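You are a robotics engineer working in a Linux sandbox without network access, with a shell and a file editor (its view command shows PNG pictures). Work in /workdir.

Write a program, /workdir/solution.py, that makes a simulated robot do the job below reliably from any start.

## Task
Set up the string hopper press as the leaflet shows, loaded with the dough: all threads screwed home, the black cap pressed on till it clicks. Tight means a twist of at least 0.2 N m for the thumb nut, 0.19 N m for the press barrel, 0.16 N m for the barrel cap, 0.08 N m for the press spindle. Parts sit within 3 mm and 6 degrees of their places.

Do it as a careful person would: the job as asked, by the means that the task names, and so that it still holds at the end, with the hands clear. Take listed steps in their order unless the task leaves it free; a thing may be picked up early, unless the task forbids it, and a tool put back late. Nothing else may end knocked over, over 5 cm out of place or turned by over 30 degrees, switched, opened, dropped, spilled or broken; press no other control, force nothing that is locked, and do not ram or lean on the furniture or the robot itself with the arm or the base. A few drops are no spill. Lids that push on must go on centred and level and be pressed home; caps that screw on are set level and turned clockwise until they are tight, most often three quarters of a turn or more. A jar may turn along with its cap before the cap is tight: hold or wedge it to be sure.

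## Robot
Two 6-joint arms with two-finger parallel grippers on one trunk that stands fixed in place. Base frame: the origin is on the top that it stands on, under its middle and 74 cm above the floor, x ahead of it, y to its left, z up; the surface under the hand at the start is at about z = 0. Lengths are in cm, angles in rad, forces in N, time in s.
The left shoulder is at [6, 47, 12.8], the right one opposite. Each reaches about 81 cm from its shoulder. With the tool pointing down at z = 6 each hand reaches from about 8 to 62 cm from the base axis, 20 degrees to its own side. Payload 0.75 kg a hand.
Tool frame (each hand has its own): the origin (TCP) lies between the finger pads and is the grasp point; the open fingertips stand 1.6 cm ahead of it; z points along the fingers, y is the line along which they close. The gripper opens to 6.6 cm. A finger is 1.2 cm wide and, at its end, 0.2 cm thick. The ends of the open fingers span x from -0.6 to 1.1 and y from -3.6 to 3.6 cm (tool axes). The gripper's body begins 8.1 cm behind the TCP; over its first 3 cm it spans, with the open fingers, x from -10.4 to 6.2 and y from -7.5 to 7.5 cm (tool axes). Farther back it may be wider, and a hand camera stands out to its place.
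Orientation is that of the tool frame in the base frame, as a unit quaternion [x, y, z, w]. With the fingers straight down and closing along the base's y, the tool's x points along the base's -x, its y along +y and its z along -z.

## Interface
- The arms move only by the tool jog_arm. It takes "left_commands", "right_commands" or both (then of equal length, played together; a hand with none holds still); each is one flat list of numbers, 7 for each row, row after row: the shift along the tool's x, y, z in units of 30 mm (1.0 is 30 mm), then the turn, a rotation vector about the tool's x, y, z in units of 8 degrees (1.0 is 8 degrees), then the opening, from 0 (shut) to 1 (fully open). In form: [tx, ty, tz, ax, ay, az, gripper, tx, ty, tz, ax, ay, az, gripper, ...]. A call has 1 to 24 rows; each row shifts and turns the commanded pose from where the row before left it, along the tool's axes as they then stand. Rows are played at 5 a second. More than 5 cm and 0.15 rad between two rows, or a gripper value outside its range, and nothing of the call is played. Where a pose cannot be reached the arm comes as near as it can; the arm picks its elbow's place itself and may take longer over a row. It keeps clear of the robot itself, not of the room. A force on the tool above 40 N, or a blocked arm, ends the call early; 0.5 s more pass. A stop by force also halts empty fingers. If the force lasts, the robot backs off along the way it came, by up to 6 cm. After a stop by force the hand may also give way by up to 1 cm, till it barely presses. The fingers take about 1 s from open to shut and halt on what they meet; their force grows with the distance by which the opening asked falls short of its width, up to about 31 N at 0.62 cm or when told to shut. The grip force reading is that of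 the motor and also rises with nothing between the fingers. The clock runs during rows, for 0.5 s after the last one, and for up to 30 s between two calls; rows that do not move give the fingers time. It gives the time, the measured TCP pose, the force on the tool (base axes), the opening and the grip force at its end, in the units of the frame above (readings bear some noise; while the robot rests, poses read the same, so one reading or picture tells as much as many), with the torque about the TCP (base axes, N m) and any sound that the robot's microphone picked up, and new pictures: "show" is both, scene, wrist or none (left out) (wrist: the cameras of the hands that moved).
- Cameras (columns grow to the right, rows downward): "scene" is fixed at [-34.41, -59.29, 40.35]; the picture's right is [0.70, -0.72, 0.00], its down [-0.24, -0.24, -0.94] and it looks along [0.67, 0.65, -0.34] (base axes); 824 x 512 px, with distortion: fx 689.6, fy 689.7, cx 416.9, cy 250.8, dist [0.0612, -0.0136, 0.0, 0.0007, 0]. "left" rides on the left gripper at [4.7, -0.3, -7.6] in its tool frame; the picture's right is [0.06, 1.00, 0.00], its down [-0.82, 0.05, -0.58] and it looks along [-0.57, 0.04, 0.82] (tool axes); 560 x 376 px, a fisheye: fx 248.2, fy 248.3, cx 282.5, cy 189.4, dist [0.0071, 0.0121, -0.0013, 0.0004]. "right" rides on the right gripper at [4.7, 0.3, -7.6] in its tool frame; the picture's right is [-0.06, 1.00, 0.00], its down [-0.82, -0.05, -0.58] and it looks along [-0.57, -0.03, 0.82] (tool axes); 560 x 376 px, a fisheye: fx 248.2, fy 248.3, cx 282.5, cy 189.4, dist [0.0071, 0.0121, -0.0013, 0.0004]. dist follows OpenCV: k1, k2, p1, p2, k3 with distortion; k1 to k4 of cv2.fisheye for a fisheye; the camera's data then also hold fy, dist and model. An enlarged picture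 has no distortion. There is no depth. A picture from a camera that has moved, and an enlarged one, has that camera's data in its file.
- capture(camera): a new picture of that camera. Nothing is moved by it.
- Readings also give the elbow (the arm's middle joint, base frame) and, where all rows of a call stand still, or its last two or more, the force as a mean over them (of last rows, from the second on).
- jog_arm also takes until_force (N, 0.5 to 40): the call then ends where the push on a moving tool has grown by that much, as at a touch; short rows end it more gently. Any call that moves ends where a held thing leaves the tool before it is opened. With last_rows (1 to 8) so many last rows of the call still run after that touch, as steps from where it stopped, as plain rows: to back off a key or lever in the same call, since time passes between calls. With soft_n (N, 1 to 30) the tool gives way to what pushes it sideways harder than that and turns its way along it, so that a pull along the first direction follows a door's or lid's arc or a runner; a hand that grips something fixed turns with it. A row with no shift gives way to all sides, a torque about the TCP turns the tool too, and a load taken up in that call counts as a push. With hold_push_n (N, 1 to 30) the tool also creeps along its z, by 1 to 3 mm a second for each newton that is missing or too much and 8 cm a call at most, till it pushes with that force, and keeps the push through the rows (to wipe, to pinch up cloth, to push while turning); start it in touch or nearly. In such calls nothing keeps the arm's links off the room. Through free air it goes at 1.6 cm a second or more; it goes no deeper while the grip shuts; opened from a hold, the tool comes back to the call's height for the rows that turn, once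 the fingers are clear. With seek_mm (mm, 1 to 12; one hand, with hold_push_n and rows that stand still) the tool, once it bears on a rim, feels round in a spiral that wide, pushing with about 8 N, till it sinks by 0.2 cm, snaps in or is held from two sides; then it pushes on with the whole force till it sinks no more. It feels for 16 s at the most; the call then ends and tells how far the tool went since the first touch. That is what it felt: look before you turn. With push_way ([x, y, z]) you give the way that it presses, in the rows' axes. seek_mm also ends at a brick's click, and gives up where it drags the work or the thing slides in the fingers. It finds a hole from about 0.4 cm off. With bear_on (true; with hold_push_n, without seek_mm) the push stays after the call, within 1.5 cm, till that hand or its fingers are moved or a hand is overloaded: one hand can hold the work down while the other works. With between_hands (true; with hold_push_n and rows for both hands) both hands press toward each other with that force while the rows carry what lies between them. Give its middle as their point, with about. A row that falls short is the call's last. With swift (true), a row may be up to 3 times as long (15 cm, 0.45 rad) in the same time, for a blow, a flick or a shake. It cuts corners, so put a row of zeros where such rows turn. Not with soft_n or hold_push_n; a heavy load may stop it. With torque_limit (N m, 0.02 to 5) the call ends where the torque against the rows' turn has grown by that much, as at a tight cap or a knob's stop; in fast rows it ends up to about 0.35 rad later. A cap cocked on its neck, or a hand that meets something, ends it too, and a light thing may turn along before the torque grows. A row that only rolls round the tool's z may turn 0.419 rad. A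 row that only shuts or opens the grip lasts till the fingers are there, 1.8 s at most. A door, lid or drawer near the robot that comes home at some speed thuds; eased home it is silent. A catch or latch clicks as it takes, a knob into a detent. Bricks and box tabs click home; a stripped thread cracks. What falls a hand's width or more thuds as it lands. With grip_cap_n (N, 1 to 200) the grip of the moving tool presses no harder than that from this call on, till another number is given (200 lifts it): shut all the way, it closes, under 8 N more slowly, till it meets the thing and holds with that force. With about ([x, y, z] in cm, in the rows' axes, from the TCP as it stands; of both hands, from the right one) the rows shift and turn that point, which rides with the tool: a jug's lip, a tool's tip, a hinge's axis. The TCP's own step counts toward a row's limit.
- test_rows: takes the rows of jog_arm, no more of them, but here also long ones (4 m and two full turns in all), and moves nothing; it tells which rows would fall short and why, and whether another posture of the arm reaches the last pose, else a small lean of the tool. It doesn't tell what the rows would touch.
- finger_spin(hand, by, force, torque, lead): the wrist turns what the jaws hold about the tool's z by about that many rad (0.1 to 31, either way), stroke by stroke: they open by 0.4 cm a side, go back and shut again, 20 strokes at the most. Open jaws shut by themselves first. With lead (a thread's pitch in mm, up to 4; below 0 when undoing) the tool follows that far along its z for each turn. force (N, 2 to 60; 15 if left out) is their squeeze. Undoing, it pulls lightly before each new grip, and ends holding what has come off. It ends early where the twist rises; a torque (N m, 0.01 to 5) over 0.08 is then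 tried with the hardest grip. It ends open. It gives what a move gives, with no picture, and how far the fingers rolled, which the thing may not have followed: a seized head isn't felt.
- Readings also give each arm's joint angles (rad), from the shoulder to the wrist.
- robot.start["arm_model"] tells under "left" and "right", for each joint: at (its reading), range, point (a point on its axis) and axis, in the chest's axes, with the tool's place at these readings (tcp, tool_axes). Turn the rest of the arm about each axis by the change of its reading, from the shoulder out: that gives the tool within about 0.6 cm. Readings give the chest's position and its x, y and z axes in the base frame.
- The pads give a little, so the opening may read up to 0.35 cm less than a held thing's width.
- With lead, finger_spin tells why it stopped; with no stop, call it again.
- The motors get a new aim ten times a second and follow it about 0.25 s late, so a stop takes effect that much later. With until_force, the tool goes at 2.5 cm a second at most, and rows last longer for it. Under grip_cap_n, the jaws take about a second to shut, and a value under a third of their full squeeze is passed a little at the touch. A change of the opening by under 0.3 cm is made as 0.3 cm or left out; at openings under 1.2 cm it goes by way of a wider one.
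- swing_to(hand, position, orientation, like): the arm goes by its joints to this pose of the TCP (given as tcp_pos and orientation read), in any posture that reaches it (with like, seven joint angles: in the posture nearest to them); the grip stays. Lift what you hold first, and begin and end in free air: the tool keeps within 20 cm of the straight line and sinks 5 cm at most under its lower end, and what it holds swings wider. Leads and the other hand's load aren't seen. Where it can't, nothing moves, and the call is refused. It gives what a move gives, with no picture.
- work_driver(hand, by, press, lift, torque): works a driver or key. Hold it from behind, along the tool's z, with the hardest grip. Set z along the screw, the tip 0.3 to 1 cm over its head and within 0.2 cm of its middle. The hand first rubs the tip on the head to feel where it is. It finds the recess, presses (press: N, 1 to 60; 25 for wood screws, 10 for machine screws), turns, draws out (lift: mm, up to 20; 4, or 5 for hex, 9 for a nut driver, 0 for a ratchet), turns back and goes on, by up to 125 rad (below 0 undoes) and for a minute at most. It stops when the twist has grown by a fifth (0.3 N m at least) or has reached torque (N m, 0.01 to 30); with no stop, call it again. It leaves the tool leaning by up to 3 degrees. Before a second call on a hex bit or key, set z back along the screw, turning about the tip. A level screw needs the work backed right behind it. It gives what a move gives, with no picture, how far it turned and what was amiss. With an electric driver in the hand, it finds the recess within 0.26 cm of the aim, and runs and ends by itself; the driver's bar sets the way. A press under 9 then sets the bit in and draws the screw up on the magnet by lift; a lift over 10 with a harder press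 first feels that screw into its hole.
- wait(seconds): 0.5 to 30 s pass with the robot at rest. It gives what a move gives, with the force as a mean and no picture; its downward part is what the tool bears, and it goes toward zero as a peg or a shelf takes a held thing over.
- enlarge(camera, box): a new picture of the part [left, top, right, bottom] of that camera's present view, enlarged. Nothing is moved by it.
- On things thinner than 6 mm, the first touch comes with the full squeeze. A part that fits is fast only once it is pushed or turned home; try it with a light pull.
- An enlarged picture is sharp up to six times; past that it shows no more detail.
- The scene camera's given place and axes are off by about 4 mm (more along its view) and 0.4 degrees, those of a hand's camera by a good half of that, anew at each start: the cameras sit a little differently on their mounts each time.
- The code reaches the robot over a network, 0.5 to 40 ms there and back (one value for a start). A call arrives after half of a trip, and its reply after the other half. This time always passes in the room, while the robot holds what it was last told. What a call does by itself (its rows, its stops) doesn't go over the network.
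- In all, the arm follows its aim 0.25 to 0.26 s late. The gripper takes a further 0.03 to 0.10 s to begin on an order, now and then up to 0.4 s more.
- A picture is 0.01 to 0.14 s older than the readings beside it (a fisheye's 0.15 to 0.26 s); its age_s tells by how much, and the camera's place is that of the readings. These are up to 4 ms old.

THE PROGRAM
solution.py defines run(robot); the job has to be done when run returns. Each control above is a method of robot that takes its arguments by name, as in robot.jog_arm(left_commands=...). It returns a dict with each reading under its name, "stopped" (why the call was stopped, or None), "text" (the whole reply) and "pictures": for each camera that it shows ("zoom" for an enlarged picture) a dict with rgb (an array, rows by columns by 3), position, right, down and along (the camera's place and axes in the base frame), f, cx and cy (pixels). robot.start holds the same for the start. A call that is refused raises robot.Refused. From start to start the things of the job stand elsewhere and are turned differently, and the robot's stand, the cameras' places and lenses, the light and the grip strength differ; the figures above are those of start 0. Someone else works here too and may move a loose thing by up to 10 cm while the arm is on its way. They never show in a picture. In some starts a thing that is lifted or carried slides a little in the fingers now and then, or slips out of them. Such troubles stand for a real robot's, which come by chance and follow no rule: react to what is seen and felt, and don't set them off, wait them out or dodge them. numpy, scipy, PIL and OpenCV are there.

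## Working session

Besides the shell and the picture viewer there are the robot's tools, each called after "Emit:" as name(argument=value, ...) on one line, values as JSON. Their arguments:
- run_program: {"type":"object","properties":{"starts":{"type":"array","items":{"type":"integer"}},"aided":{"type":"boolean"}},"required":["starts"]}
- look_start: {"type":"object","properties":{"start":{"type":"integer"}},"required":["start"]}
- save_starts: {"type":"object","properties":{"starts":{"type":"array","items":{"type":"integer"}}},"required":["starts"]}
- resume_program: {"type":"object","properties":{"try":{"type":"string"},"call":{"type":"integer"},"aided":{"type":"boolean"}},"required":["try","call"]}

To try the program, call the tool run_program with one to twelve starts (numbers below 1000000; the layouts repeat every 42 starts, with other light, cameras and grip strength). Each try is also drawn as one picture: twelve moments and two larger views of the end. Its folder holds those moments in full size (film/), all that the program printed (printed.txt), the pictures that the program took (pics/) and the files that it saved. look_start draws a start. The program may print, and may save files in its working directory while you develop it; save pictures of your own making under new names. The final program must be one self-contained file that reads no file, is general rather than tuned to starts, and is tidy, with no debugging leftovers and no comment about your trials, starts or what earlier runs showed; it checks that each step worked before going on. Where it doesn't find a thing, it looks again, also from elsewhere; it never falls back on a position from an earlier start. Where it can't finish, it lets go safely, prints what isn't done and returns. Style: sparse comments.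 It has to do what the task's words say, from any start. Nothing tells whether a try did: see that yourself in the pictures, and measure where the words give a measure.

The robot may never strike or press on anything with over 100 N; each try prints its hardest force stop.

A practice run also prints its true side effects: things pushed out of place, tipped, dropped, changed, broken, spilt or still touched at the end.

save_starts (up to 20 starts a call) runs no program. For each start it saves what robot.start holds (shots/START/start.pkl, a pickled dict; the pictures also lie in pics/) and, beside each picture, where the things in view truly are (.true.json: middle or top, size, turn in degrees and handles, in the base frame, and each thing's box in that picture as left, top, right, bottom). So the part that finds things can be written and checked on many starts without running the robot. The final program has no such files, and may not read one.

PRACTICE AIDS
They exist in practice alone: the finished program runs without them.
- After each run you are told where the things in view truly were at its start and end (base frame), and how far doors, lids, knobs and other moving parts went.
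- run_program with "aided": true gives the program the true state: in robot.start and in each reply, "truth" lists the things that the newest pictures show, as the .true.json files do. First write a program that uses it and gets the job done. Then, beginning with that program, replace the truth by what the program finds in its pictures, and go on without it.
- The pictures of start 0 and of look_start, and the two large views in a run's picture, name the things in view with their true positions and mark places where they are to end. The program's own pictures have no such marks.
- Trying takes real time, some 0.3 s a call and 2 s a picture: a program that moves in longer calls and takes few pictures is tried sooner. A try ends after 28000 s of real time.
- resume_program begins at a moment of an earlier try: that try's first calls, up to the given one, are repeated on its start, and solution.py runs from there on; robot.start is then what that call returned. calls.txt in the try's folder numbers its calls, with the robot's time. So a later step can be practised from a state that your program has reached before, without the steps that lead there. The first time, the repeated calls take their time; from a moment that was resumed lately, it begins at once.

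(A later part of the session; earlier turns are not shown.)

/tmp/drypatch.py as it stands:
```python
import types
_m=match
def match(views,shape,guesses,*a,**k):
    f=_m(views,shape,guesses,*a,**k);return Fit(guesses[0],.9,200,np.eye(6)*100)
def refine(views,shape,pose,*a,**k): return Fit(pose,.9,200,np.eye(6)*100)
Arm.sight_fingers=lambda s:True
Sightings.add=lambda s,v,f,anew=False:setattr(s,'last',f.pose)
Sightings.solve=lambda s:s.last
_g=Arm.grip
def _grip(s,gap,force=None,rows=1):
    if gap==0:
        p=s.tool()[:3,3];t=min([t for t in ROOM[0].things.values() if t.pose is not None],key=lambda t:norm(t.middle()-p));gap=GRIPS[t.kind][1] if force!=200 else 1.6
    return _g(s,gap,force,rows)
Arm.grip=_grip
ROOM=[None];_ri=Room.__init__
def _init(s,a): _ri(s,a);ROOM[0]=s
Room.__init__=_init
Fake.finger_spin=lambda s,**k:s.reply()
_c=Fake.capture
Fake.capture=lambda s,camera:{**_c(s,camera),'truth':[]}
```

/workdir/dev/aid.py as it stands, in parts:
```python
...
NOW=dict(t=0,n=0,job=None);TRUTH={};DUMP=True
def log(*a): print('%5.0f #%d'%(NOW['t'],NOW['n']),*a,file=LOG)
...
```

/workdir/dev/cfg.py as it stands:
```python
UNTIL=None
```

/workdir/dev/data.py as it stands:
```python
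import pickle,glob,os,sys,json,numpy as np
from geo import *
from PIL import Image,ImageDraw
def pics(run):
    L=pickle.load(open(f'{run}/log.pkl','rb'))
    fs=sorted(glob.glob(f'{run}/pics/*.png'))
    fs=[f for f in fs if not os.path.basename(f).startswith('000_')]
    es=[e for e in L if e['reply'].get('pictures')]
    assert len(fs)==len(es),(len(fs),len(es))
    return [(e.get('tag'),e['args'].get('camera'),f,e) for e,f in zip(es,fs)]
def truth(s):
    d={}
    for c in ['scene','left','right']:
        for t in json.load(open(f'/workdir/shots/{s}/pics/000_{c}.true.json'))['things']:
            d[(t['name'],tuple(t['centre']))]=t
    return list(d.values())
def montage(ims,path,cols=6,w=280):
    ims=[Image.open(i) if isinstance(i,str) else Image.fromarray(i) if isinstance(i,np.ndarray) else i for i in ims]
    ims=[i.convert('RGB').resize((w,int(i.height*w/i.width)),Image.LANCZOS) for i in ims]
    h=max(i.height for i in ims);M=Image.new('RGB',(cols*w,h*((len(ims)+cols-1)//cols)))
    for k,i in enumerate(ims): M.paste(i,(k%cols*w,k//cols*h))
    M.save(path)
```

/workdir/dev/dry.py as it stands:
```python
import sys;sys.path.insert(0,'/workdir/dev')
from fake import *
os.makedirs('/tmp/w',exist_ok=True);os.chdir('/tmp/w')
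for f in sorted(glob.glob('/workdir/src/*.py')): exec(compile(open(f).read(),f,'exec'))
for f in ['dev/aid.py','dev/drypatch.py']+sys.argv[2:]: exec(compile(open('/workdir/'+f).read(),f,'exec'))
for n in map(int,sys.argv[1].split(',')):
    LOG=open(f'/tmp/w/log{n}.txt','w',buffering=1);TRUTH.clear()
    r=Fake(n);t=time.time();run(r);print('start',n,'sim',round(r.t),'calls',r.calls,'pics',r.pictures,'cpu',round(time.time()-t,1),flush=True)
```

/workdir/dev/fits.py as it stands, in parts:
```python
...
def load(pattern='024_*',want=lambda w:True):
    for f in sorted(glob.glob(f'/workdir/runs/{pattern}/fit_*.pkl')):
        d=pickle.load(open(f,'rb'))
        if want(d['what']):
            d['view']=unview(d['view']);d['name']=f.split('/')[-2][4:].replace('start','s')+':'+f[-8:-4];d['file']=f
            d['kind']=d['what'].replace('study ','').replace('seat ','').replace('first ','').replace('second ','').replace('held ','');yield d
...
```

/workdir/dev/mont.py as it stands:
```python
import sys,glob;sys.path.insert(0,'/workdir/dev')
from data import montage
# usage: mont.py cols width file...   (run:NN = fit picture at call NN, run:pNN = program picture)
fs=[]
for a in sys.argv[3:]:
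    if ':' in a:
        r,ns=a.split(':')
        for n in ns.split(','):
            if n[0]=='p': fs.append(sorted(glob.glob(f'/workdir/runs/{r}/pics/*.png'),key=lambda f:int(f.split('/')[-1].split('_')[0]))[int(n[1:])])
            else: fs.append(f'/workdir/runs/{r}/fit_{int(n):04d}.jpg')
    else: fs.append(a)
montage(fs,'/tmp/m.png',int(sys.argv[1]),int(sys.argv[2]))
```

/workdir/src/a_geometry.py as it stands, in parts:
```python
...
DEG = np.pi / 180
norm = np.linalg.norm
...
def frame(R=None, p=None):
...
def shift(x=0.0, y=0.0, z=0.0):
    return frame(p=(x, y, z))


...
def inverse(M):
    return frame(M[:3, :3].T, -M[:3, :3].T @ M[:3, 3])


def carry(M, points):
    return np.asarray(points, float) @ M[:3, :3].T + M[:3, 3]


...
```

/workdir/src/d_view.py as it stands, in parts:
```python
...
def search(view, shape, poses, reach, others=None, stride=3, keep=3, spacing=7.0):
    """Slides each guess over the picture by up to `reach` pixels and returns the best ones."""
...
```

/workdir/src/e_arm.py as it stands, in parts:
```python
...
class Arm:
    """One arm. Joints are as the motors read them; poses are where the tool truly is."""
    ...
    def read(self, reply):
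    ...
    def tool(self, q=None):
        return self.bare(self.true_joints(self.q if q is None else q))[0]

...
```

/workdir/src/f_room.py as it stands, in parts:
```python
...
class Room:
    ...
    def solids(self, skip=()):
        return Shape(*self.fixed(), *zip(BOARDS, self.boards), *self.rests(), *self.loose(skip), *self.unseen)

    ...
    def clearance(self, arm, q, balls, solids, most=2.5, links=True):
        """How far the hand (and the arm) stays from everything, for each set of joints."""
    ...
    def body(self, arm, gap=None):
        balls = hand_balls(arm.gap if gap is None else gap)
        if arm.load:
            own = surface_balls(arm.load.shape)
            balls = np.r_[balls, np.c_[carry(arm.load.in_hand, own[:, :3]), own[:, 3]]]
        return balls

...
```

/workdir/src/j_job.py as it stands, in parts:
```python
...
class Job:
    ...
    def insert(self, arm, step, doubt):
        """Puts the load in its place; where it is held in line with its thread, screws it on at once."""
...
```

```bash
cd /workdir && cat dev/fake.py | head -80; cat > /tmp/x1.py <<'E'
RESUME=('027_start12','barrel');UNTIL='piston'
_f=Arm.follow
def _fol(s,path,speed=3.0,**o):
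    room=NOW['job'].room
    if s.load:
        P=np.concatenate([np.linspace(a,b,8) for a,b in zip([s.q]+list(path),path)])
        c=room.clearance(s,P,room.body(s),room.solids())
        M=s.tool(P[-1])
        print(s.hand,'n',len(path),'speed',speed,'to',M[:3,3].round(1),'z',M[:3,2].round(2),'x',M[:3,0].round(2),'q',P[-1].round(2),'clear',c[:: max(1,len(c)//12)].round(1))
    return _f(s,path,speed,**o)
Arm.follow=_fol
E
python dev/dry.py 12 ../tmp/x1.py 2>&1 | cut -c1-220 | head -20
```

```text
from lib import *
class Fake:
    """kinematic stand-in: follows rows exactly, pictures are those of the start"""
    class Refused(Exception): pass
    def __init__(s,n):
        s.start=pickle.load(open(f'/workdir/shots/{n}/start.pkl','rb'));s.start['truth']=truth(n)
        s.state=dict(s.start);s.t=0;s.calls=0;s.pictures=0
        s.k={h:Arm(s,h,[]) for h in('left','right')};s.cmd={h:a.tool() for h,a in s.k.items()}
    def put(s,h,M):
        a=s.k[h];q,ok=a.solve(M);lo,hi=a.play(q);q=a.q=np.clip(a.q,q-hi,q-lo);s.cmd[h]=M
        s.state[h+'_joint angles']=np.insert(q*a.signs,2,0);s.state[h+'_tcp_pos']=a.bare(q)[0][:3,3]
    def reply(s,**k): s.calls+=1;return {**s.state,'stopped':None,'text':'','time_s':s.t,**k}
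    def jog_arm(s,left_commands=None,right_commands=None,**o):
        for h,c in(('left',left_commands),('right',right_commands)):
            if c is None: continue
            M=s.cmd[h]
            for r in np.reshape(c,(-1,7)): M=M@frame(turn(r[3:6]*8*DEG),r[:3]*3);s.t+=.2;s.put(h,M)
            s.state[h+'_finger_gap']=r[6]*6.6
        s.t+=.5;return s.reply()
    def swing_to(s,hand,position,orientation,like=None):
        s.put(hand,frame(Rotation.from_quat(orientation).as_matrix(),position));s.t+=.8;return s.reply()
    def test_rows(s,**k): return s.reply(text='every row is in reach')
    def capture(s,camera): s.pictures+=1;return s.reply(pictures={camera:s.start['pictures'][camera]})
    def enlarge(s,camera,box): s.pictures+=1;return s.reply(pictures={'zoom':s.start['pictures'][camera]})
def rig(n):
    r=Fake(n);arms=[];arms+=[Arm(r,h,arms) for h in('left','right')];return r,arms,Room(arms)
left n 3 speed 1.0 to [ 41.  -15.7   6.8] z [ 0.03 -0.9  -0.44] x [-0.18  0.42 -0.89] q [-0.93  0.96  0.93 -1.2   0.55  1.33] clear [-0.4 -0.1  0.2  0.5  0.6  0.9  1.2  1.5  1.6  1.9  2.2  2.5]
left n 3 speed 3.0 to [23.7  4.9 20.1] z [-0.51 -0.05 -0.86] x [-0.86 -0.09  0.51] q [-0.99  0.5   1.04 -0.45  1.81 -1.14] clear [2.5 2.5 2.5 2.5 2.5 2.5 2.5 2.5 2.5 2.5 2.5 2.5]
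left n 1 speed 1.5 to [23.5  4.9 19.5] z [-0.5  -0.05 -0.87] x [-0.86 -0.09  0.5 ] q [-1.    0.49  1.07 -0.44  1.78 -1.13] clear [2.4 2.3 2.2 2.2 2.1 2.  2.  1.9]
left n 1 speed 0.6 to [23.5  4.9 18.3] z [-0.5  -0.05 -0.87] x [-0.86 -0.09  0.5 ] q [-1.    0.49  1.11 -0.43  1.75 -1.11] clear [1.9 1.8 1.6 1.5 1.3 1.2 1.1 1. ]
left n 2 speed 0.6 to [23.5  4.9 16.5] z [-0.5  -0.05 -0.87] x [-0.86 -0.09  0.5 ] q [-1.    0.5   1.16 -0.43  1.7  -1.09] clear [1.  1.  1.  0.9 0.9 0.9 0.8 0.7 0.7 0.6 0.5 0.5 0.5 0.4 0.4 0.4]
left n 2 speed 0.6 to [23.5  4.9 15. ] z [-0.5  -0.05 -0.87] x [-0.86 -0.09  0.5 ] q [-1.    0.5   1.2  -0.42  1.66 -1.07] clear [0.4 0.4 0.4 0.4 0.4 0.4 0.4 0.4 0.4 0.4 0.4 0.4 0.4 0.4 0.4 0.4]
left n 1 speed 0.6 to [23.5  4.9 13.7] z [-0.5  -0.05 -0.87] x [-0.86 -0.09  0.5 ] q [-1.    0.51  1.23 -0.42  1.62 -1.05] clear [0.4 0.4 0.4 0.4 0.4 0.4 0.4 0.3]
left n 1 speed 0.25 to [23.5  4.9 13.1] z [-0.5  -0.05 -0.87] x [-0.86 -0.09  0.5 ] q [-1.    0.51  1.25 -0.42  1.6  -1.04] clear [0.3 0.2 0.1 0.1 0.1 0.1 0.1 0.1]
left n 1 speed 1.5 to [22.7  4.8 15.6] z [-0. -0. -1.] x [ 0.56  0.83 -0.  ] q [-1.21  0.34  1.35  0.04  1.42  1.  ] clear [-0. -0. -0. -0. -0. -0. -0. -0.]
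start 12 sim 74 calls 60 pics 15 cpu 0.5
```

```bash
cd /workdir && cat > /tmp/x2.py <<'E'
import sys;sys.path.insert(0,'dev')
from lib import *
np.set_printoptions(precision=2,suppress=True)
for n in(1055,1068,1074,1084):
    d=pickle.load(open(f'runs/027_start12/fit_{n}.pkl','rb'));M=d['tool'];print(n,M[:3,3],'z',M[:3,2],'x',M[:3,0],d['view']['q'])
S=pickle.load(open('runs/027_start12/state_barrel.pkl','rb'));print(S['base'][:3,3],[a['q'] for a in S['arms']],S['anchor'][:2,3])
E
python /tmp/x2.py; cat > /tmp/x1.py <<'E'
RESUME=('027_start12','barrel');UNTIL='piston'
_f=Arm.send;K=[0]
def _snd(s,aims,**o):
    room=NOW['job'].room
    if s.load and len(aims)>12 and K[0]<1:
        K[0]+=1
        for q in aims[:10]:
            M=s.tool(q);b=room.body(s);P=carry(M,b[:,:3]);print(M[:3,3].round(1),M[:3,2].round(2),q.round(2),'low %.1f'%(P[:,2]-b[:,3]).min(),room.clearance(s,q,b,room.solids(),8).round(1))
    return _f(s,aims,**o)
Arm.send=_snd
E
python dev/dry.py 12 ../tmp/x1.py 2>&1 | cut -c1-220 | head -20; python - <<'E'
from PIL import Image
a=Image.open('/workdir/runs/027_start12/film/08_1139s.png');print(a.size)
E
ls runs/027_start12/pics | sed -n '1p;$p'; ls runs/027_start12/pics | wc -l
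```

```text
1055 [ 40.65 -12.72   4.59] z [ 0.03 -0.9  -0.43] x [-0.18  0.42 -0.89] [-0.9   0.9   1.15 -1.44  0.56  1.62]
1068 [ 40.74 -15.42   5.1 ] z [ 0.03 -0.88 -0.47] x [-0.19  0.46 -0.87] [-0.94  0.97  0.95 -1.16  0.54  1.31]
1074 [ 33.86 -13.23   9.08] z [-0.29 -0.76 -0.59] x [-0.59  0.63 -0.52] [-0.95  0.89  0.9  -0.92  0.96  0.55]
1084 [22.91  8.05 20.95] z [-0.82 -0.3  -0.48] x [-0.45 -0.17  0.88] [-0.8   0.42  1.39 -0.91  1.79 -1.13]
[19.92  5.25  0.1 ] [array([-0.22, -0.05,  1.48,  0.04,  1.68, -0.19]), array([ 1.22,  0.77,  0.6 ,  0.06,  1.79, -0.25])] [-5.23 -0.48]
[ 40.4 -16.1  11.2] [ 0.02 -0.92 -0.4 ] [-0.94  0.91  0.92 -1.18  0.58  1.27] low 7.8 [3.8]
[ 39.1 -16.   12.2] [-0.04 -0.91 -0.41] [-0.94  0.89  0.92 -1.15  0.64  1.16] low 8.8 [3.8]
[ 37.4 -15.7  13.4] [-0.11 -0.9  -0.43] [-0.95  0.86  0.92 -1.1   0.73  1.  ] low 10.1 [3.9]
[ 35.7 -15.1  14.5] [-0.18 -0.87 -0.45] [-0.95  0.83  0.92 -1.06  0.81  0.85] low 11.0 [4.]
[ 34.1 -14.3  15.5] [-0.24 -0.84 -0.48] [-0.95  0.8   0.92 -1.01  0.9   0.69] low 11.7 [4.]
[ 32.6 -13.4  16.4] [-0.3  -0.81 -0.51] [-0.96  0.77  0.92 -0.97  0.98  0.54] low 12.3 [4.1]
[ 31.2 -12.4  17.2] [-0.35 -0.76 -0.55] [-0.96  0.75  0.91 -0.92  1.06  0.38] low 12.8 [4.2]
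[ 30.  -11.2  18. ] [-0.39 -0.71 -0.58] [-0.96  0.72  0.91 -0.88  1.14  0.24] low 13.2 [4.3]
[28.9 -9.9 18.7] [-0.42 -0.66 -0.62] [-0.97  0.7   0.91 -0.84  1.22  0.09] low 13.6 [4.4]
[27.9 -8.5 19.3] [-0.45 -0.61 -0.65] [-0.97  0.67  0.91 -0.79  1.3  -0.05] low 14.0 [4.4]
start 12 sim 74 calls 60 pics 15 cpu 0.5
(640, 400)
000_left.json
977_zoom.png
652
```

```bash
cd /workdir && cat > /tmp/x2.py <<'E'
import sys;sys.path.insert(0,'dev')
from lib import *
import collections
np.set_printoptions(precision=2,suppress=True)
out=collections.defaultdict(list)
for run in sorted(glob.glob('runs/027*')):
    L=open(run+'/log.txt').read().split('\n')
    for i,l in enumerate(L):
        if ' grip ' in l and 'held' in L[i+1] and 'ERR' in L[i-1]:
            a,b=[pickle.load(open(run+'/fit_%04d.pkl'%int(x.split('#')[1].split()[0]),'rb')) for x in (L[i-1],L[i+1])]
            kind=b['what'][5:];pivot=frame(p=(0,0,0))
            M0,M1=a['tool'],b['tool'];hand=b['view']['arm'];sh=np.array([6,47 if hand=='left' else -47])
            # tool at grip = thing pose * inverse(in_hand guess)
            dz=a['pose'][2,3]-a['guess'][2,3]
            rise=M1[2,3]-(M0[2,3]+3.5*M0[2,2]+dz)
            out[kind.split()[-1] if 'nut' in kind or 'disc' in kind else kind].append((norm(M1[:2,3]-sh),rise))
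for k,v in out.items():
    v=np.array(sorted(v));print(k,' '.join('%.0f:%.1f'%tuple(x) for x in v))
E
python /tmp/x2.py
```

```text
Traceback (most recent call last):
  File "/tmp/x2.py", line 10, in <module>
    a,b=[pickle.load(open(run+'/fit_%04d.pkl'%int(x.split('#')[1].split()[0]),'rb')) for x in (L[i-1],L[i+1])]
                     ~~~~^^^^^^^^^^^^^^^^^^^^^^^^^^^^^^^^^^^^^^^^^^^^^^^^^^^^^^^^^^
FileNotFoundError: [Errno 2] No such file or directory: 'runs/027_start20/fit_0612.pkl'
```

```bash
cd /workdir && sed -i "s/if ' grip ' in l and 'held' in L\[i+1\]/if ' grip ' in l and ' held ' in L[i+1] and '!!' not in L[i+1]/" /tmp/x2.py && python /tmp/x2.py;  sed -n '/#586 TROUBLE/,/#680/p' runs/027_start20/log.txt | cut -c1-150 | head -14; sed -n '/===== steel/,/#930/p' runs/027_start5/log.txt | cut -c1-150 | sed -n '12,30p';  sed -n '/===== dough/,/#1120/p' runs/027_start9/log.txt | cut -c1-150 | head -22; sed -n '/===== black/,$p' runs/027_start9/log.txt | cut -c1-150 | grep -v held; sed -n '/===== barrel/,/#1060/p' runs/027_start21/log.txt | cut -c1-150 | head -16
```

```text
disc 13:3.0 15:2.8 15:2.9 15:3.0 16:2.5 17:2.9 17:3.0 17:2.8 18:3.1 18:2.8 20:2.9 20:2.8 22:3.1 24:3.1 25:2.9 25:2.8 25:3.0 26:2.8 26:3.0 26:2.9 27:3.0 28:2.7 28:2.9 31:3.2 33:3.0 35:3.1 37:3.1 39:3.1 40:3.1 42:3.0 43:2.8 47:3.1
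saucer 22:3.0 28:2.6 28:3.1 28:3.0 29:3.0 30:2.9 35:3.4 39:3.1 49:3.1 49:2.8
bridge 36:2.7 36:2.6 37:2.7 41:2.8 41:2.6 44:2.4 44:2.5 45:2.6
nut 21:2.9 27:3.0 28:2.9 30:3.3 31:3.1 35:2.7 37:3.0 38:2.8 38:3.0 40:2.8 40:3.0 40:3.4 42:3.0 46:3.1 56:2.7 56:3.0
dough 26:2.9 27:2.8 27:2.8 31:3.1 34:3.2 34:2.9 36:3.0 49:2.9
barrel 32:2.3 32:2.4 44:2.4 45:2.4 49:3.4 52:2.2 71:1.9
piston 19:2.8 19:2.9 22:2.7 23:2.9 24:2.7 32:2.9 42:2.8
cap 25:2.7 28:2.8 29:2.6 36:2.3 40:2.6 46:2.8 47:1.9
spindle 15:3.0 18:3.0 20:2.8 26:2.9 33:3.0 41:2.9 62:3.0
wheel 36:2.8 38:3.0 39:2.9 39:3.2 41:2.9 43:2.9
black cap 21:2.9 36:3.0 36:3.1 36:3.0 37:3.4 41:2.9 47:2.9 48:3.1
  678 #586 TROUBLE the saucer does not sit right
  688 #594 study saucer l 0.55 n1081 [0.12 0.04 0.06] [   0.8   -0.2 -176.8] ERR [-0.09  0.28  0.06] tilt 0/0
  702 #604 saucer r 0.73 n431 [-0.08 -0.08  0.32] [ 0.1 -0.1  0. ] ERR [-0.17  0.2   0.39] tilt 0/0
  709 #611 grip r off [0.16 0.16 0.3 ] [0.  0.3 0. ] gap 0.14 sq 22.8 F [-1. -4. -0.]
  711 #612   !! stopped in row 6 (right hand): the held thing left the tool; the commanded pose is now the []
  711 #612 TROUBLE the right arm was stopped: stopped in row 6 (right hand): the held thing left the tool; the commanded pose is 
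  754 #649 found saucer 1.51 [16.  6.  3.] ERR [-0.09  0.23  0.08] tilt 0/0
  754 #649 looks 4 cpu 114
  774 #659 study saucer l 0.50 n961 [-0.05 -0.06 -0.11] [-0.2  0.2 -0. ] ERR [-0.14  0.17 -0.03] tilt 0/0
  792 #670 saucer r 0.68 n414 [-0.02  0.01  0.21] [ 0.2 -0.1  0. ] ERR [-0.16  0.17  0.18] tilt 0/0
  798 #676 grip r off [-0.    0.08  0.05] [ 0.4 -0.1  0.2] gap 0.13 sq 22.8 F [-0. -1. -0.]
  801 #679 held saucer r 0.64 n269 [-0.01 -0.08 -0.  ] [-2.5 -0.1  2.3] 
  801 #679 held saucer r 0.66 n270 [-0.11 -0.09  0.02] [-2.7  0.3  1.1] 
  804 #692 station r 0.58 n637 [ 0.06 -0.17  0.11] [ 0.  -0.2  0.1] ERR [ 0.08 -0.43  0.1 ] tilt 0/0 dyaw -0
 1026 #905 held steel disc r 0.72 n360 [ 0.    0.   -0.01] [ 0.1 -0.  -0. ] 
 1026 #905 held steel disc r 0.72 n360 [ 0.    0.   -0.01] [ 0.1 -0.  -0. ] 
 1028 #906 sink r off [0.01 0.12 0.16] [ 0.1 -0.2  0.6] gap 3.86 sq 18.5 F [ 1.  1. 11.] 0.05
 1033 #911 station r 0.46 n634 [ 0.01 -0.02  0.01] [-0.2 -0.1  0. ] ERR [ 0.23 -0.62  0.09] tilt 0/0 dyaw 0
 1033 #912 mate r 0.57 n747 [-0.02  0.06  0.05] [ 0.3 -0.4  0. ] 
 1033 #912 seat steel disc r 0.70 n355 [-0.    0.2   0.24] [ 7.5 -0.3  0. ] ERR [ 0.12 -0.13  0.24] tilt 8/8
 1033 #912 verify l [0.52 0.76 1.66 0.  ] [0.04 0.12 0.23]
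 1039 #916 station r 0.43 n697 [ 0.03  0.01 -0.01] [-0.4  0.5 -0. ] ERR [ 0.31 -0.51  0.13] tilt 0/0 dyaw 0
 1039 #917 mate r 0.46 n902 [-0.14 -0.13  0.02] [ 0.2 -0.2  0.1] 
 1039 #917 seat steel disc r 0.69 n379 [0.03 0.23 0.23] [ 7.4 -0.3 -0. ] ERR [ 0.12 -0.17  0.23] tilt 8/8
 1044 #920 station r 0.44 n685 [ 0.04  0.03 -0.  ] [-0.2 -0.2 -0.4] ERR [ 0.21 -0.58  0.14] tilt 0/0 dyaw -0
 1044 #921 mate r 0.56 n858 [-0.01 -0.03  0.03] [ 0.4 -0.1  0.2] 
 1044 #921 seat steel disc r 0.67 n356 [0.01 0.2  0.23] [ 7.6 -0.2  0.1] ERR [ 0.11 -0.15  0.24] tilt 8/8
 1050 #924 station r 0.46 n851 [-0.05 -0.09 -0.04] [-0.4  0.4  0.1] ERR [ 0.21 -0.63  0.11] tilt 0/0 dyaw 0
 1050 #925 mate r 0.41 n1259 [ 0.   -0.01  0.02] [ 0.2 -0.3  0.1] 
 1050 #925 seat steel disc r 0.56 n405 [0.   0.21 0.17] [ 7.1 -0.5 -0.2] ERR [ 0.11 -0.17  0.15] tilt 7/8
 1050 #925 verify l [0.52 0.76 1.66 0.  ] [0.04 0.12 0.23]
 1050 #925 verify l [0.66 0.74 1.65 0.  ] [0.08 0.14 0.22]
 1050 #925 verify l [0.54 0.75 1.69 0.  ] [0.05 0.13 0.23]
 1204 #1065 ===== dough
 1204 #1065 SAVED dough tests 159 cpu 127 rss 411
 1222 #1075 study dough r 0.92 n216 [-0.17  0.04 -0.26] [ 0.5  6.9 -0.1] ERR [-1.02 -0.44  0.14] tilt 90/90
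 1235 #1089 dough r 0.88 n207 [0.11 0.06 0.08] [-0.5  0.   0.2] ERR [-0.92 -0.37  0.2 ] tilt 90/90
 1240 #1093 grip r off [-0.08  0.03 -0.01] [0.6 0.2 0.2] gap 3.12 sq 1.3 F [ 5.  3. -1.]
 1243 #1096 held dough r 0.22 n162 [-0.01  0.    0.1 ] [-0.2 -0.3  0.8] 
 1243 #1096 held dough r 0.23 n161 [-0.05 -0.02  0.15] [ 0.8 -0.5 -0.5] 
 1243 #1096 TROUBLE the dough is not seen in the hand
 1244 #1098 held dough r 0.24 n162 [-0.01  0.    0.1 ] [-0.2 -0.1  0.7] 
 1244 #1098 held dough r 0.24 n160 [-0.02  0.01  0.12] [-1.1 -0.3  1.4] 
 1254 #1102 down r off [-0.01 -0.04 -0.22] [-0.1  0.1 -0.1] gap 3.02 sq 2.0 F [-11.  -2.   3.]
 1269 #1114 study dough r 0.86 n221 [-0.21 -0.04  0.41] [  0.   -0.1 -95.8] ERR [-1.07 -0.47  0.21] tilt 0/180
 1280 #1120 dough r 0.93 n194 [-0.01  0.04 -0.07] [ 0.2 -0.1  0. ] ERR [-1.08 -0.43  0.13] tilt 0/180
 2014 #1716 ===== black cap
 2014 #1716 SAVED black cap tests 191 cpu 160 rss 411
 2030 #1725 study black cap r 0.61 n214 [-0.7   0.26  0.25] [1.9 0.8 0.5] ERR [-0.95 -0.57  0.14] tilt 34/33
 2042 #1731 black cap r 0.73 n189 [ 0.07 -0.03 -0.14] [-1.5 -0.4  1. ] ERR [-0.88 -0.57  0.01] tilt 33/33
 2054 #1742 grip r off [-0.12 -0.31 -0.08] [-0.1  0.6  0.1] gap 1.87 sq 21.7 F [-0. -0.  1.]
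 2063 #1749 station r 0.62 n292 [-0.13 -0.13  0.01] [-0.2  0.2 -0.1] ERR [-0.42 -0.63 -0.05] tilt 0/0 dyaw -1
 2063 #1750 mate r 0.42 n143 [ 0.   -0.05  0.08] [-0.  -0.   3.4] 
 2071 #1758 sink r off [-0.02  0.08  0.05] [ 0.  -0.5  0.1] gap 1.87 sq 22.3 F [1. 2. 4.] 0.05
 2074 #1760 press r off [ 0.02  0.02 -0.1 ] [ 0.1 -0.  -0. ] gap 1.87 sq 22.3 F [2. 6. 4.] 0.3
 2076 #1761 press r off [ 0.03  0.07 -0.23] [ 0.4 -0.1  0. ] gap 1.87 sq 22.0 F [2. 5. 9.] 0.55
 2078 #1762 press r off [ 0.05  0.11 -0.29] [ 0.6 -0.4 -0. ] gap 1.85 sq 22.3 F [ 1.  0. 14.] 0.8
 2080 #1763 press r off [ 0.06  0.14 -0.28] [ 0.8 -0.4 -0.1] gap 1.85 sq 21.7 F [-0. -4. 13.] 1.05
 2081 #1764 TROUBLE the black cap does not click
 2086 #1770 station r 0.64 n269 [-0.01 -0.02 -0.  ] [ 0.  -0.  -0.1] ERR [-0.42 -0.65 -0.05] tilt 0/0 dyaw -1
 2086 #1771 mate r 0.36 n141 [0.02 0.01 0.08] [-0.1 -0.1  1.5] 
 2093 #1778 sink r off [0.01 0.06 0.03] [ 0.2 -0.2  0.2] gap 1.85 sq 22.0 F [1. 6. 4.] 0.05
 2095 #1780 press r off [ 0.02  0.03 -0.18] [ 0.  -0.5  0. ] gap 1.85 sq 22.2 F [2. 7. 5.] 0.3
 2097 #1781 press r off [ 0.02  0.03 -0.17] [ 0.2 -0.2  0. ] gap 1.85 sq 22.3 F [1. 6. 7.] 0.55
 2099 #1782 press r off [ 0.02  0.11 -0.21] [ 0.5 -0.2  0.1] gap 1.85 sq 21.3 F [-0. -0. 13.] 0.8
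 2102 #1783   !!  ['heard: snap']
 2102 #1783 press r off [ 0.02  0.09 -0.27] [ 0.7 -0.2  0.1] gap 1.85 sq 21.9 F [-0. -2. 14.] 1.05
 2106 #1788 station r 0.54 n290 [ 0.03 -0.01  0.02] [-0.  -0.   0.2] ERR [-0.39 -0.66 -0.03] tilt 0/0 dyaw -1
 2106 #1789 mate r 0.51 n503 [0.01 0.01 0.  ] [ 0.1  0.  -0.1] 
 2106 #1789 seat black cap r 0.70 n168 [ 0.01  0.08 -0.01] [0.1 0.  0. ] ERR [-0.49 -0.15 -0.05] tilt 0/0
 2106 #1789 verify l [0.16 0.03 0.02 0.  ] [ 0.06 -0.06 -0.01]
 2106 #1789 verify l [0.16 0.03 0.02 0.  ] [ 0.06 -0.06 -0.01]
 2106 #1789 verify l [0.16 0.03 0.02 0.  ] [ 0.06 -0.06 -0.01]
 2106 #1789 DONE
 1060 #989 ===== barrel
 1060 #989 SAVED barrel tests 187 cpu 125 rss 461
 1074 #997 study barrel r 0.47 n891 [0.26 0.38 0.37] [-1.  -1.   0.3] ERR [ 0.21  0.02 -0.06] tilt 86/84
 1085 #1004 barrel r 0.69 n550 [-0.01  0.41 -0.16] [1.3 1.2 0.4] ERR [ 0.19  0.39 -0.09] tilt 84/84
 1099 #1017 grip r off [0.19 0.07 0.13] [-0.2 -0.3  0.2] gap 4.69 sq 33.4 F [-2. -1. -0.]
 1101 #1020 held barrel r 0.70 n257 [ 0.05 -0.02  0.48] [ 0.  -1.  -0.8] 
 1101 #1020 held barrel r 0.70 n258 [ 0.05 -0.02  0.49] [ 0.  -0.8 -0.7] 
 1107 #1035 station r 0.58 n147 [-0.43 -0.05 -0.15] [ 0.  -0.5  0.3] ERR [-1.14 -0.1   0.02] tilt 0/0 dyaw 0
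 1107 #1036 mate r 0.22 n223 [ 0.2  -0.11 -0.  ] [ 0.   0.  -0.3] 
 1107 #1036 TROUBLE the place for the part is not seen
 1108 #1038 held barrel r 0.54 n272 [ 0.01 -0.01  0.01] [-0.  -0.1  0.1] 
 1108 #1038 held barrel r 0.54 n272 [ 0.01 -0.01  0.01] [-0.  -0.1  0.1] 
 1110 #1050 station r 0.54 n218 [ 0.15 -0.03 -0.09] [ 0.2  0.  -0.6] ERR [-0.99 -0.15 -0.07] tilt 0/0 dyaw -1
 1110 #1051 mate r 0.47 n223 [ 0.36 -0.2   0.07] [ 0.  0. -0.] 
 1110 #1052 held barrel r 0.57 n270 [-0.   -0.01  0.  ] [ 0.  0. -0.] 
 1110 #1052 held barrel r 0.56 n271 [-0.   -0.01  0.  ] [ 0.  0. -0.] 
```

```bash
cd /workdir && cat > /tmp/x2.py <<'E'
import sys;sys.path.insert(0,'dev')
from lib import *
np.set_printoptions(precision=2,suppress=True)
for run in sorted(glob.glob('runs/027*')):
    L=open(run+'/log.txt').read().split('\n')
    for i,l in enumerate(L):
        if re.search(r'#\d+ saucer [lr]',l):
            a=pickle.load(open(run+'/fit_%04d.pkl'%int(l.split('#')[1].split()[0]),'rb'))
            G=inverse(a['guess'])@a['tool']@shift(z=3.5);tip=carry(G,(0.36,0,1.55))
            print(run[-7:],'tip r %.2f z %.2f'%(norm(tip[:2]),tip[2]),'lean %.0f'%(np.arcsin(G[2,0])/DEG),'y.z %.2f'%G[2,1],'|',L[i+1][12:90])
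E
python /tmp/x2.py
```

```text
_start1 tip r 4.63 z 1.34 lean 0 y.z -0.25 | rip l off [ 0.11 -0.03  0.04] [ 0.1 -0.1  0. ] gap 0.13 sq 33.2 F [ 0.  0. -0.
_start1 tip r 4.37 z 1.04 lean 0 y.z -0.25 | rip l off [-0.19 -0.17  0.03] [-0.  -0.  -0.2] gap 0.13 sq 32.7 F [ 2. -3.  0.
start12 tip r 4.82 z 1.38 lean 0 y.z 0.25 | ROUBLE the fingers missed the saucer
start12 tip r 4.67 z 1.20 lean 0 y.z 0.26 | ROUBLE the fingers missed the saucer
start12 tip r 4.52 z 1.08 lean 0 y.z 0.26 | rip l off [ 0.02 -0.05 -0.  ] [-0.1  0.1 -0. ] gap 0.13 sq 26.1 F [-2.  0.  0.
start15 tip r 4.74 z 1.32 lean -0 y.z 0.26 | rip l off [ 0.06 -0.1   0.05] [-0.5  0.1  0.4] gap 0.16 sq 30.5 F [ 0. -0. -1.
start20 tip r 3.88 z 1.55 lean 0 y.z 0.27 | rip l off [-0.1   0.3  -0.09] [ 0.1 -0.4  0.1] gap 0.13 sq 23.2 F [ 6. -1. -0.
start20 tip r 4.10 z 1.83 lean -0 y.z 0.25 | rip r off [0.16 0.16 0.3 ] [0.  0.3 0. ] gap 0.14 sq 22.8 F [-1. -4. -0.]
start20 tip r 4.39 z 1.19 lean -0 y.z 0.26 | rip r off [-0.    0.08  0.05] [ 0.4 -0.1  0.2] gap 0.13 sq 22.8 F [-0. -1. -0.
start21 tip r 4.39 z 1.14 lean -0 y.z -0.26 | rip l off [ 0.14 -0.02 -0.04] [-0.2 -0.2  0.2] gap 0.17 sq 33.6 F [-2. -0.  0.
_start4 tip r 4.34 z 1.09 lean -0 y.z -0.26 | rip l off [ 0.05 -0.15 -0.06] [ 0.3 -0.2 -0.3] gap 0.16 sq 32.9 F [-2.  2. -0.
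_start5 tip r 4.11 z 1.12 lean 0 y.z -0.26 | rip l off [ 0.03 -0.01  0.01] [-0.  -0.5  0.1] gap 0.12 sq 33.6 F [ 4. -2. -1.
_start9 tip r 4.52 z 1.02 lean 0 y.z 0.26 | rip l off [ 0.08 -0.12 -0.  ] [0.1 0.3 0.2] gap 0.14 sq 22.3 F [-5.  1. -0.]
```

```bash
cd /workdir && cat > dev/tight.py <<'E'
import sys,glob,re
for f in sorted(glob.glob(f'runs/{sys.argv[1]}/log.txt')):
    step=None;T=[]
    for l in open(f):
        if '=====' in l: step=l.split('===== ')[1].strip()
        m=re.search(r'tighten .* q5 (\S+) T (\S+) gap \S+ sq (\S+)',l)
        if m: T.append((float(m[1]),float(m[2]),m[3]))
        m=re.search(r'height \[\s*(\S+)\s+(\S+)\s*\]',l)
        if m and T: print(f[9:-8],step,'h',m[1],'turns',m[2],'sq',T[-1][2],'dq %.2f'%(T[-1][0]-T[0][0]),' '.join('%.2f'%t[1] for t in T));T=[]
E
python dev/tight.py '027*' | sort -k2,3 -s; python dev/mont.py 3 520 027_start9:1096,1089 027_start21:1036
```

```text
start12 barrel h 0.01 turns 3.02 sq 24 dq 0.10 -0.02 0.25 0.39 0.39 0.38 0.39 0.61
start15 barrel h 0.06 turns 2.94 sq 29 dq 0.26 0.09 0.26 0.29 0.31 0.32 0.33 0.34 0.41 0.42 0.35 0.20 0.25
start20 barrel h 0.09 turns 2.94 sq 21 dq 0.26 -0.02 0.23 0.23 0.25 0.28 0.31 0.31 0.32 0.32 0.17 0.18 0.20
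start21 barrel h -0.07 turns 2.96 sq 33 dq 0.19 -0.11 0.25 0.34 0.37 0.39 0.40 0.41 0.41 0.42 0.61
start4 barrel h -0.01 turns 2.95 sq 33 dq 0.27 0.07 0.22 0.26 0.29 0.27 0.28 0.30 0.31 0.32 0.40 0.37 0.26
start5 barrel h 0.1 turns 2.94 sq 33 dq 0.26 0.08 0.18 0.23 0.26 0.31 0.26 0.32 0.32 0.34 0.39 0.36 0.34
start9 barrel h 0.08 turns 2.95 sq 22 dq 0.26 0.13 0.25 0.24 0.24 0.30 0.31 0.35 0.34 0.37 0.37 0.37 0.38
start12 cap h -0.02 turns 2.99 sq 26 dq 0.25 0.15 0.25 0.25 0.27 0.31 0.29 0.32 0.33 0.33 0.34 0.34 0.36
start15 cap h -0.03 turns 3.01 sq 30 dq 0.26 -0.07 0.24 0.22 0.23 0.26 0.29 0.33 0.32 0.32 0.34 0.34 0.35
start20 cap h 0.04 turns 3.04 sq 23 dq 0.26 0.09 0.26 0.23 0.27 0.26 0.27 0.33 0.31 0.33 0.36 0.37 0.38
start21 cap h -0.08 turns 3. sq 33 dq 0.25 0.12 0.21 0.20 0.28 0.26 0.26 0.27 0.29 0.35 0.32 0.35 0.34
start4 cap h -0.1 turns 3.82 sq 33 dq 0.26 0.07 0.23 0.23 0.23 0.25 0.28 0.31 0.32 0.27 0.32 0.36 0.34
start5 cap h -0.1 turns 2.94 sq 33 dq 0.25 0.11 0.19 0.22 0.25 0.26 0.27 0.27 0.29 0.29 0.30 0.35 0.32
start9 cap h 0.1 turns 2.98 sq 22 dq 0.25 0.10 0.21 0.24 0.30 0.26 0.25 0.28 0.28 0.32 0.31 0.27 0.36
start12 first nut h -0.03 turns 6.04 sq 26 dq 0.26 -0.04 0.14 0.20 0.24 0.27 0.30 0.37 0.36 0.29 0.37 0.38 0.34
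start15 first nut h -0.09 turns 6.04 sq 30 dq 0.27 0.14 0.20 0.17 0.21 0.25 0.21 0.23 0.19 0.16 0.15 0.14 0.16
start20 first nut h 0.09 turns 6.12 sq 23 dq 0.26 -0.02 0.18 0.22 0.26 0.29 0.34 0.37 0.38 0.35 0.32 0.32 0.33
start21 first nut h 0.04 turns 6.05 sq 33 dq 0.04 0.13 0.18 0.37 0.51
start4 first nut h -0.01 turns 6.04 sq 33 dq 0.27 0.13 0.19 0.20 0.17 0.19 0.18 0.20 0.23 0.27 0.24 0.21 0.30
start5 first nut h -0.05 turns 6.1 sq 33 dq 0.10 0.05 0.23 0.34 0.34 0.44 0.46
start9 first nut h -0.11 turns 6.04 sq 22 dq 0.27 0.09 0.09 0.12 0.14 0.14 0.10 0.16 0.16 0.21 0.18 0.23 0.21
start9 first nut h 0.04 turns 6.05 sq 22 dq 0.27 0.09 0.15 0.17 0.19 0.17 0.19 0.18 0.18 0.08 0.12 0.17 0.23
start9 first nut h -0.03 turns 6.06 sq 22 dq 0.26 0.07 0.12 0.12 0.14 0.09 0.15 0.18 0.19 0.17 0.21 0.26 0.21
start12 second nut h 0.07 turns 5.99 sq 27 dq 0.28 0.24 0.31 0.31 0.31 0.31 0.33 0.27 0.29 0.27 0.28 0.26 0.24
start15 second nut h -0.01 turns 6.03 sq 30 dq 0.26 0.13 0.17 0.19 0.19 0.21 0.22 0.21 0.26 0.27 0.33 0.30 0.35
start20 second nut h 0.1 turns 6.13 sq 23 dq 0.27 -0.00 0.25 0.33 0.31 0.32 0.35 0.29 0.33 0.32 0.31 0.29 0.16
start21 second nut h -0.1 turns 5.98 sq 33 dq 0.14 0.12 0.17 0.30 0.33 0.37 0.44 0.44 0.48
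start4 second nut h 0.15 turns 6.93 sq 33 dq 0.17 0.12 0.27 0.32 0.34 0.37 0.39 0.41 0.45 0.49
start5 second nut h -0.13 turns 6.07 sq 33 dq 0.27 0.21 0.35 0.40 0.42 0.45 0.37 0.35 0.34 0.35 0.35 0.32 0.26
start9 second nut h 0.09 turns 5.98 sq 22 dq 0.25 -0.03 0.16 0.15 0.22 0.22 0.22 0.32 0.32 0.37 0.37 0.34 0.33
start12 spindle h 0.14 turns 4.97 sq 26 dq 0.06 0.17 0.17 0.21 0.38
start15 spindle h 0.1 turns 5. sq 30 dq 0.26 0.15 0.13 0.19 0.16 0.14 0.18 0.16 0.19 0.21 0.14 0.20 0.31
start21 spindle h 0.04 turns 4.98 sq 33 dq 0.13 0.10 0.15 0.21 0.16 0.17 0.19 0.38
start4 spindle h 0.18 turns 4.96 sq 33 dq 0.11 0.16 0.16 0.20 0.15 0.21 0.30
start5 spindle h 0.15 turns 4.96 sq 33 dq 0.09 0.07 0.18 0.23 0.22 0.36
start9 spindle h 0.05 turns 5.04 sq 22 dq 0.16 0.16 0.19 0.18 0.19 0.23 0.17 0.31 0.39
```

View /tmp/m.png

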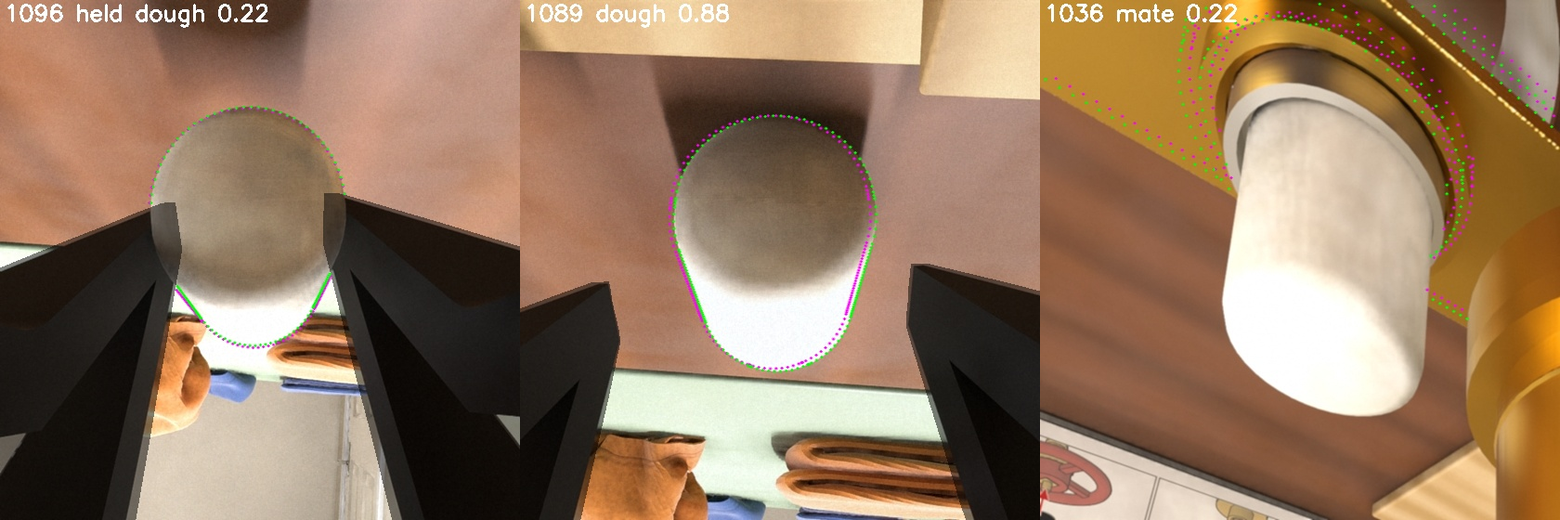

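```bash
cd /workdir && for f in runs/02[247]*/log.txt; do echo "$f: $(grep -E 'thud|left the tool|slid in' $f | cut -c1-110 | tr '\n' '|')"; done; cat dev/sub.py; grep -n "GRIPS\|approach_gap\|grasps(" src/*.py | cut -c1-140 | wc -l
```

```text
runs/022_start13/log.txt:   284 #200   !! jog_arm None ['heard: thud']|
runs/022_start3/log.txt: 
runs/022_start8/log.txt: 
runs/024_start0/log.txt:  1092 #826   !! stopped in row 2 (right hand): the held thing left the tool; the commanded pose is now the []| 1092 #826 TROUBLE the right arm was stopped: stopped in row 2 (right hand): the held thing left the tool; the| 1194 #910 TROUBLE the dough has slid in the fingers|
runs/024_start1/log.txt: 
runs/024_start11/log.txt:   456 #322   !! stopped in row 6 (left hand): the held thing left the tool; the commanded pose is now the  []|  456 #322 TROUBLE the left arm was stopped: stopped in row 6 (left hand): the held thing left the tool; the c| 1315 #975   !! stopped in row 2 (right hand): the held thing left the tool; the commanded pose is now the []| 1315 #975 TROUBLE the right arm was stopped: stopped in row 2 (right hand): the held thing left the tool; the| 1347 #996   !! stopped in row 2 (right hand): the held thing left the tool; the commanded pose is now the []| 1347 #996 TROUBLE the right arm was stopped: stopped in row 2 (right hand): the held thing left the tool; the| 1429 #1052   !! stopped in row 2 (right hand): the held thing left the tool; the commanded pose is now the []| 1429 #1052 TROUBLE the right arm was stopped: stopped in row 2 (right hand): the held thing left the tool; th|
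runs/024_start15/log.txt: 
runs/024_start5/log.txt: 
runs/024_start9/log.txt: 
runs/027_start1/log.txt: 
runs/027_start12/log.txt: 
runs/027_start15/log.txt: 
runs/027_start20/log.txt:   711 #612   !! stopped in row 6 (right hand): the held thing left the tool; the commanded pose is now the []|  711 #612 TROUBLE the right arm was stopped: stopped in row 6 (right hand): the held thing left the tool; the|
runs/027_start21/log.txt:   613 #587 TROUBLE the first nut has slid in the fingers|
runs/027_start4/log.txt: 
runs/027_start5/log.txt: 
runs/027_start9/log.txt: 
def sub(f,a,b,n=1):
    f='/workdir/'+(f if '/' in f else 'src/'+f)
    t=open(f).read();assert t.count(a)>=1,(f,a);assert n==0 or t.count(a)==n,(f,a,t.count(a));open(f,'w').write(t.replace(a,b))
def between(f,a,b,new):
    "replace from the start of a up to (not including) b"
    f='/workdir/'+(f if '/' in f else 'src/'+f)
    t=open(f).read();assert t.count(a)==1,(f,a,t.count(a));i=t.index(a);j=t.index(b,i+1) if b else len(t);open(f,'w').write(t[:i]+new+t[j:])
20
```

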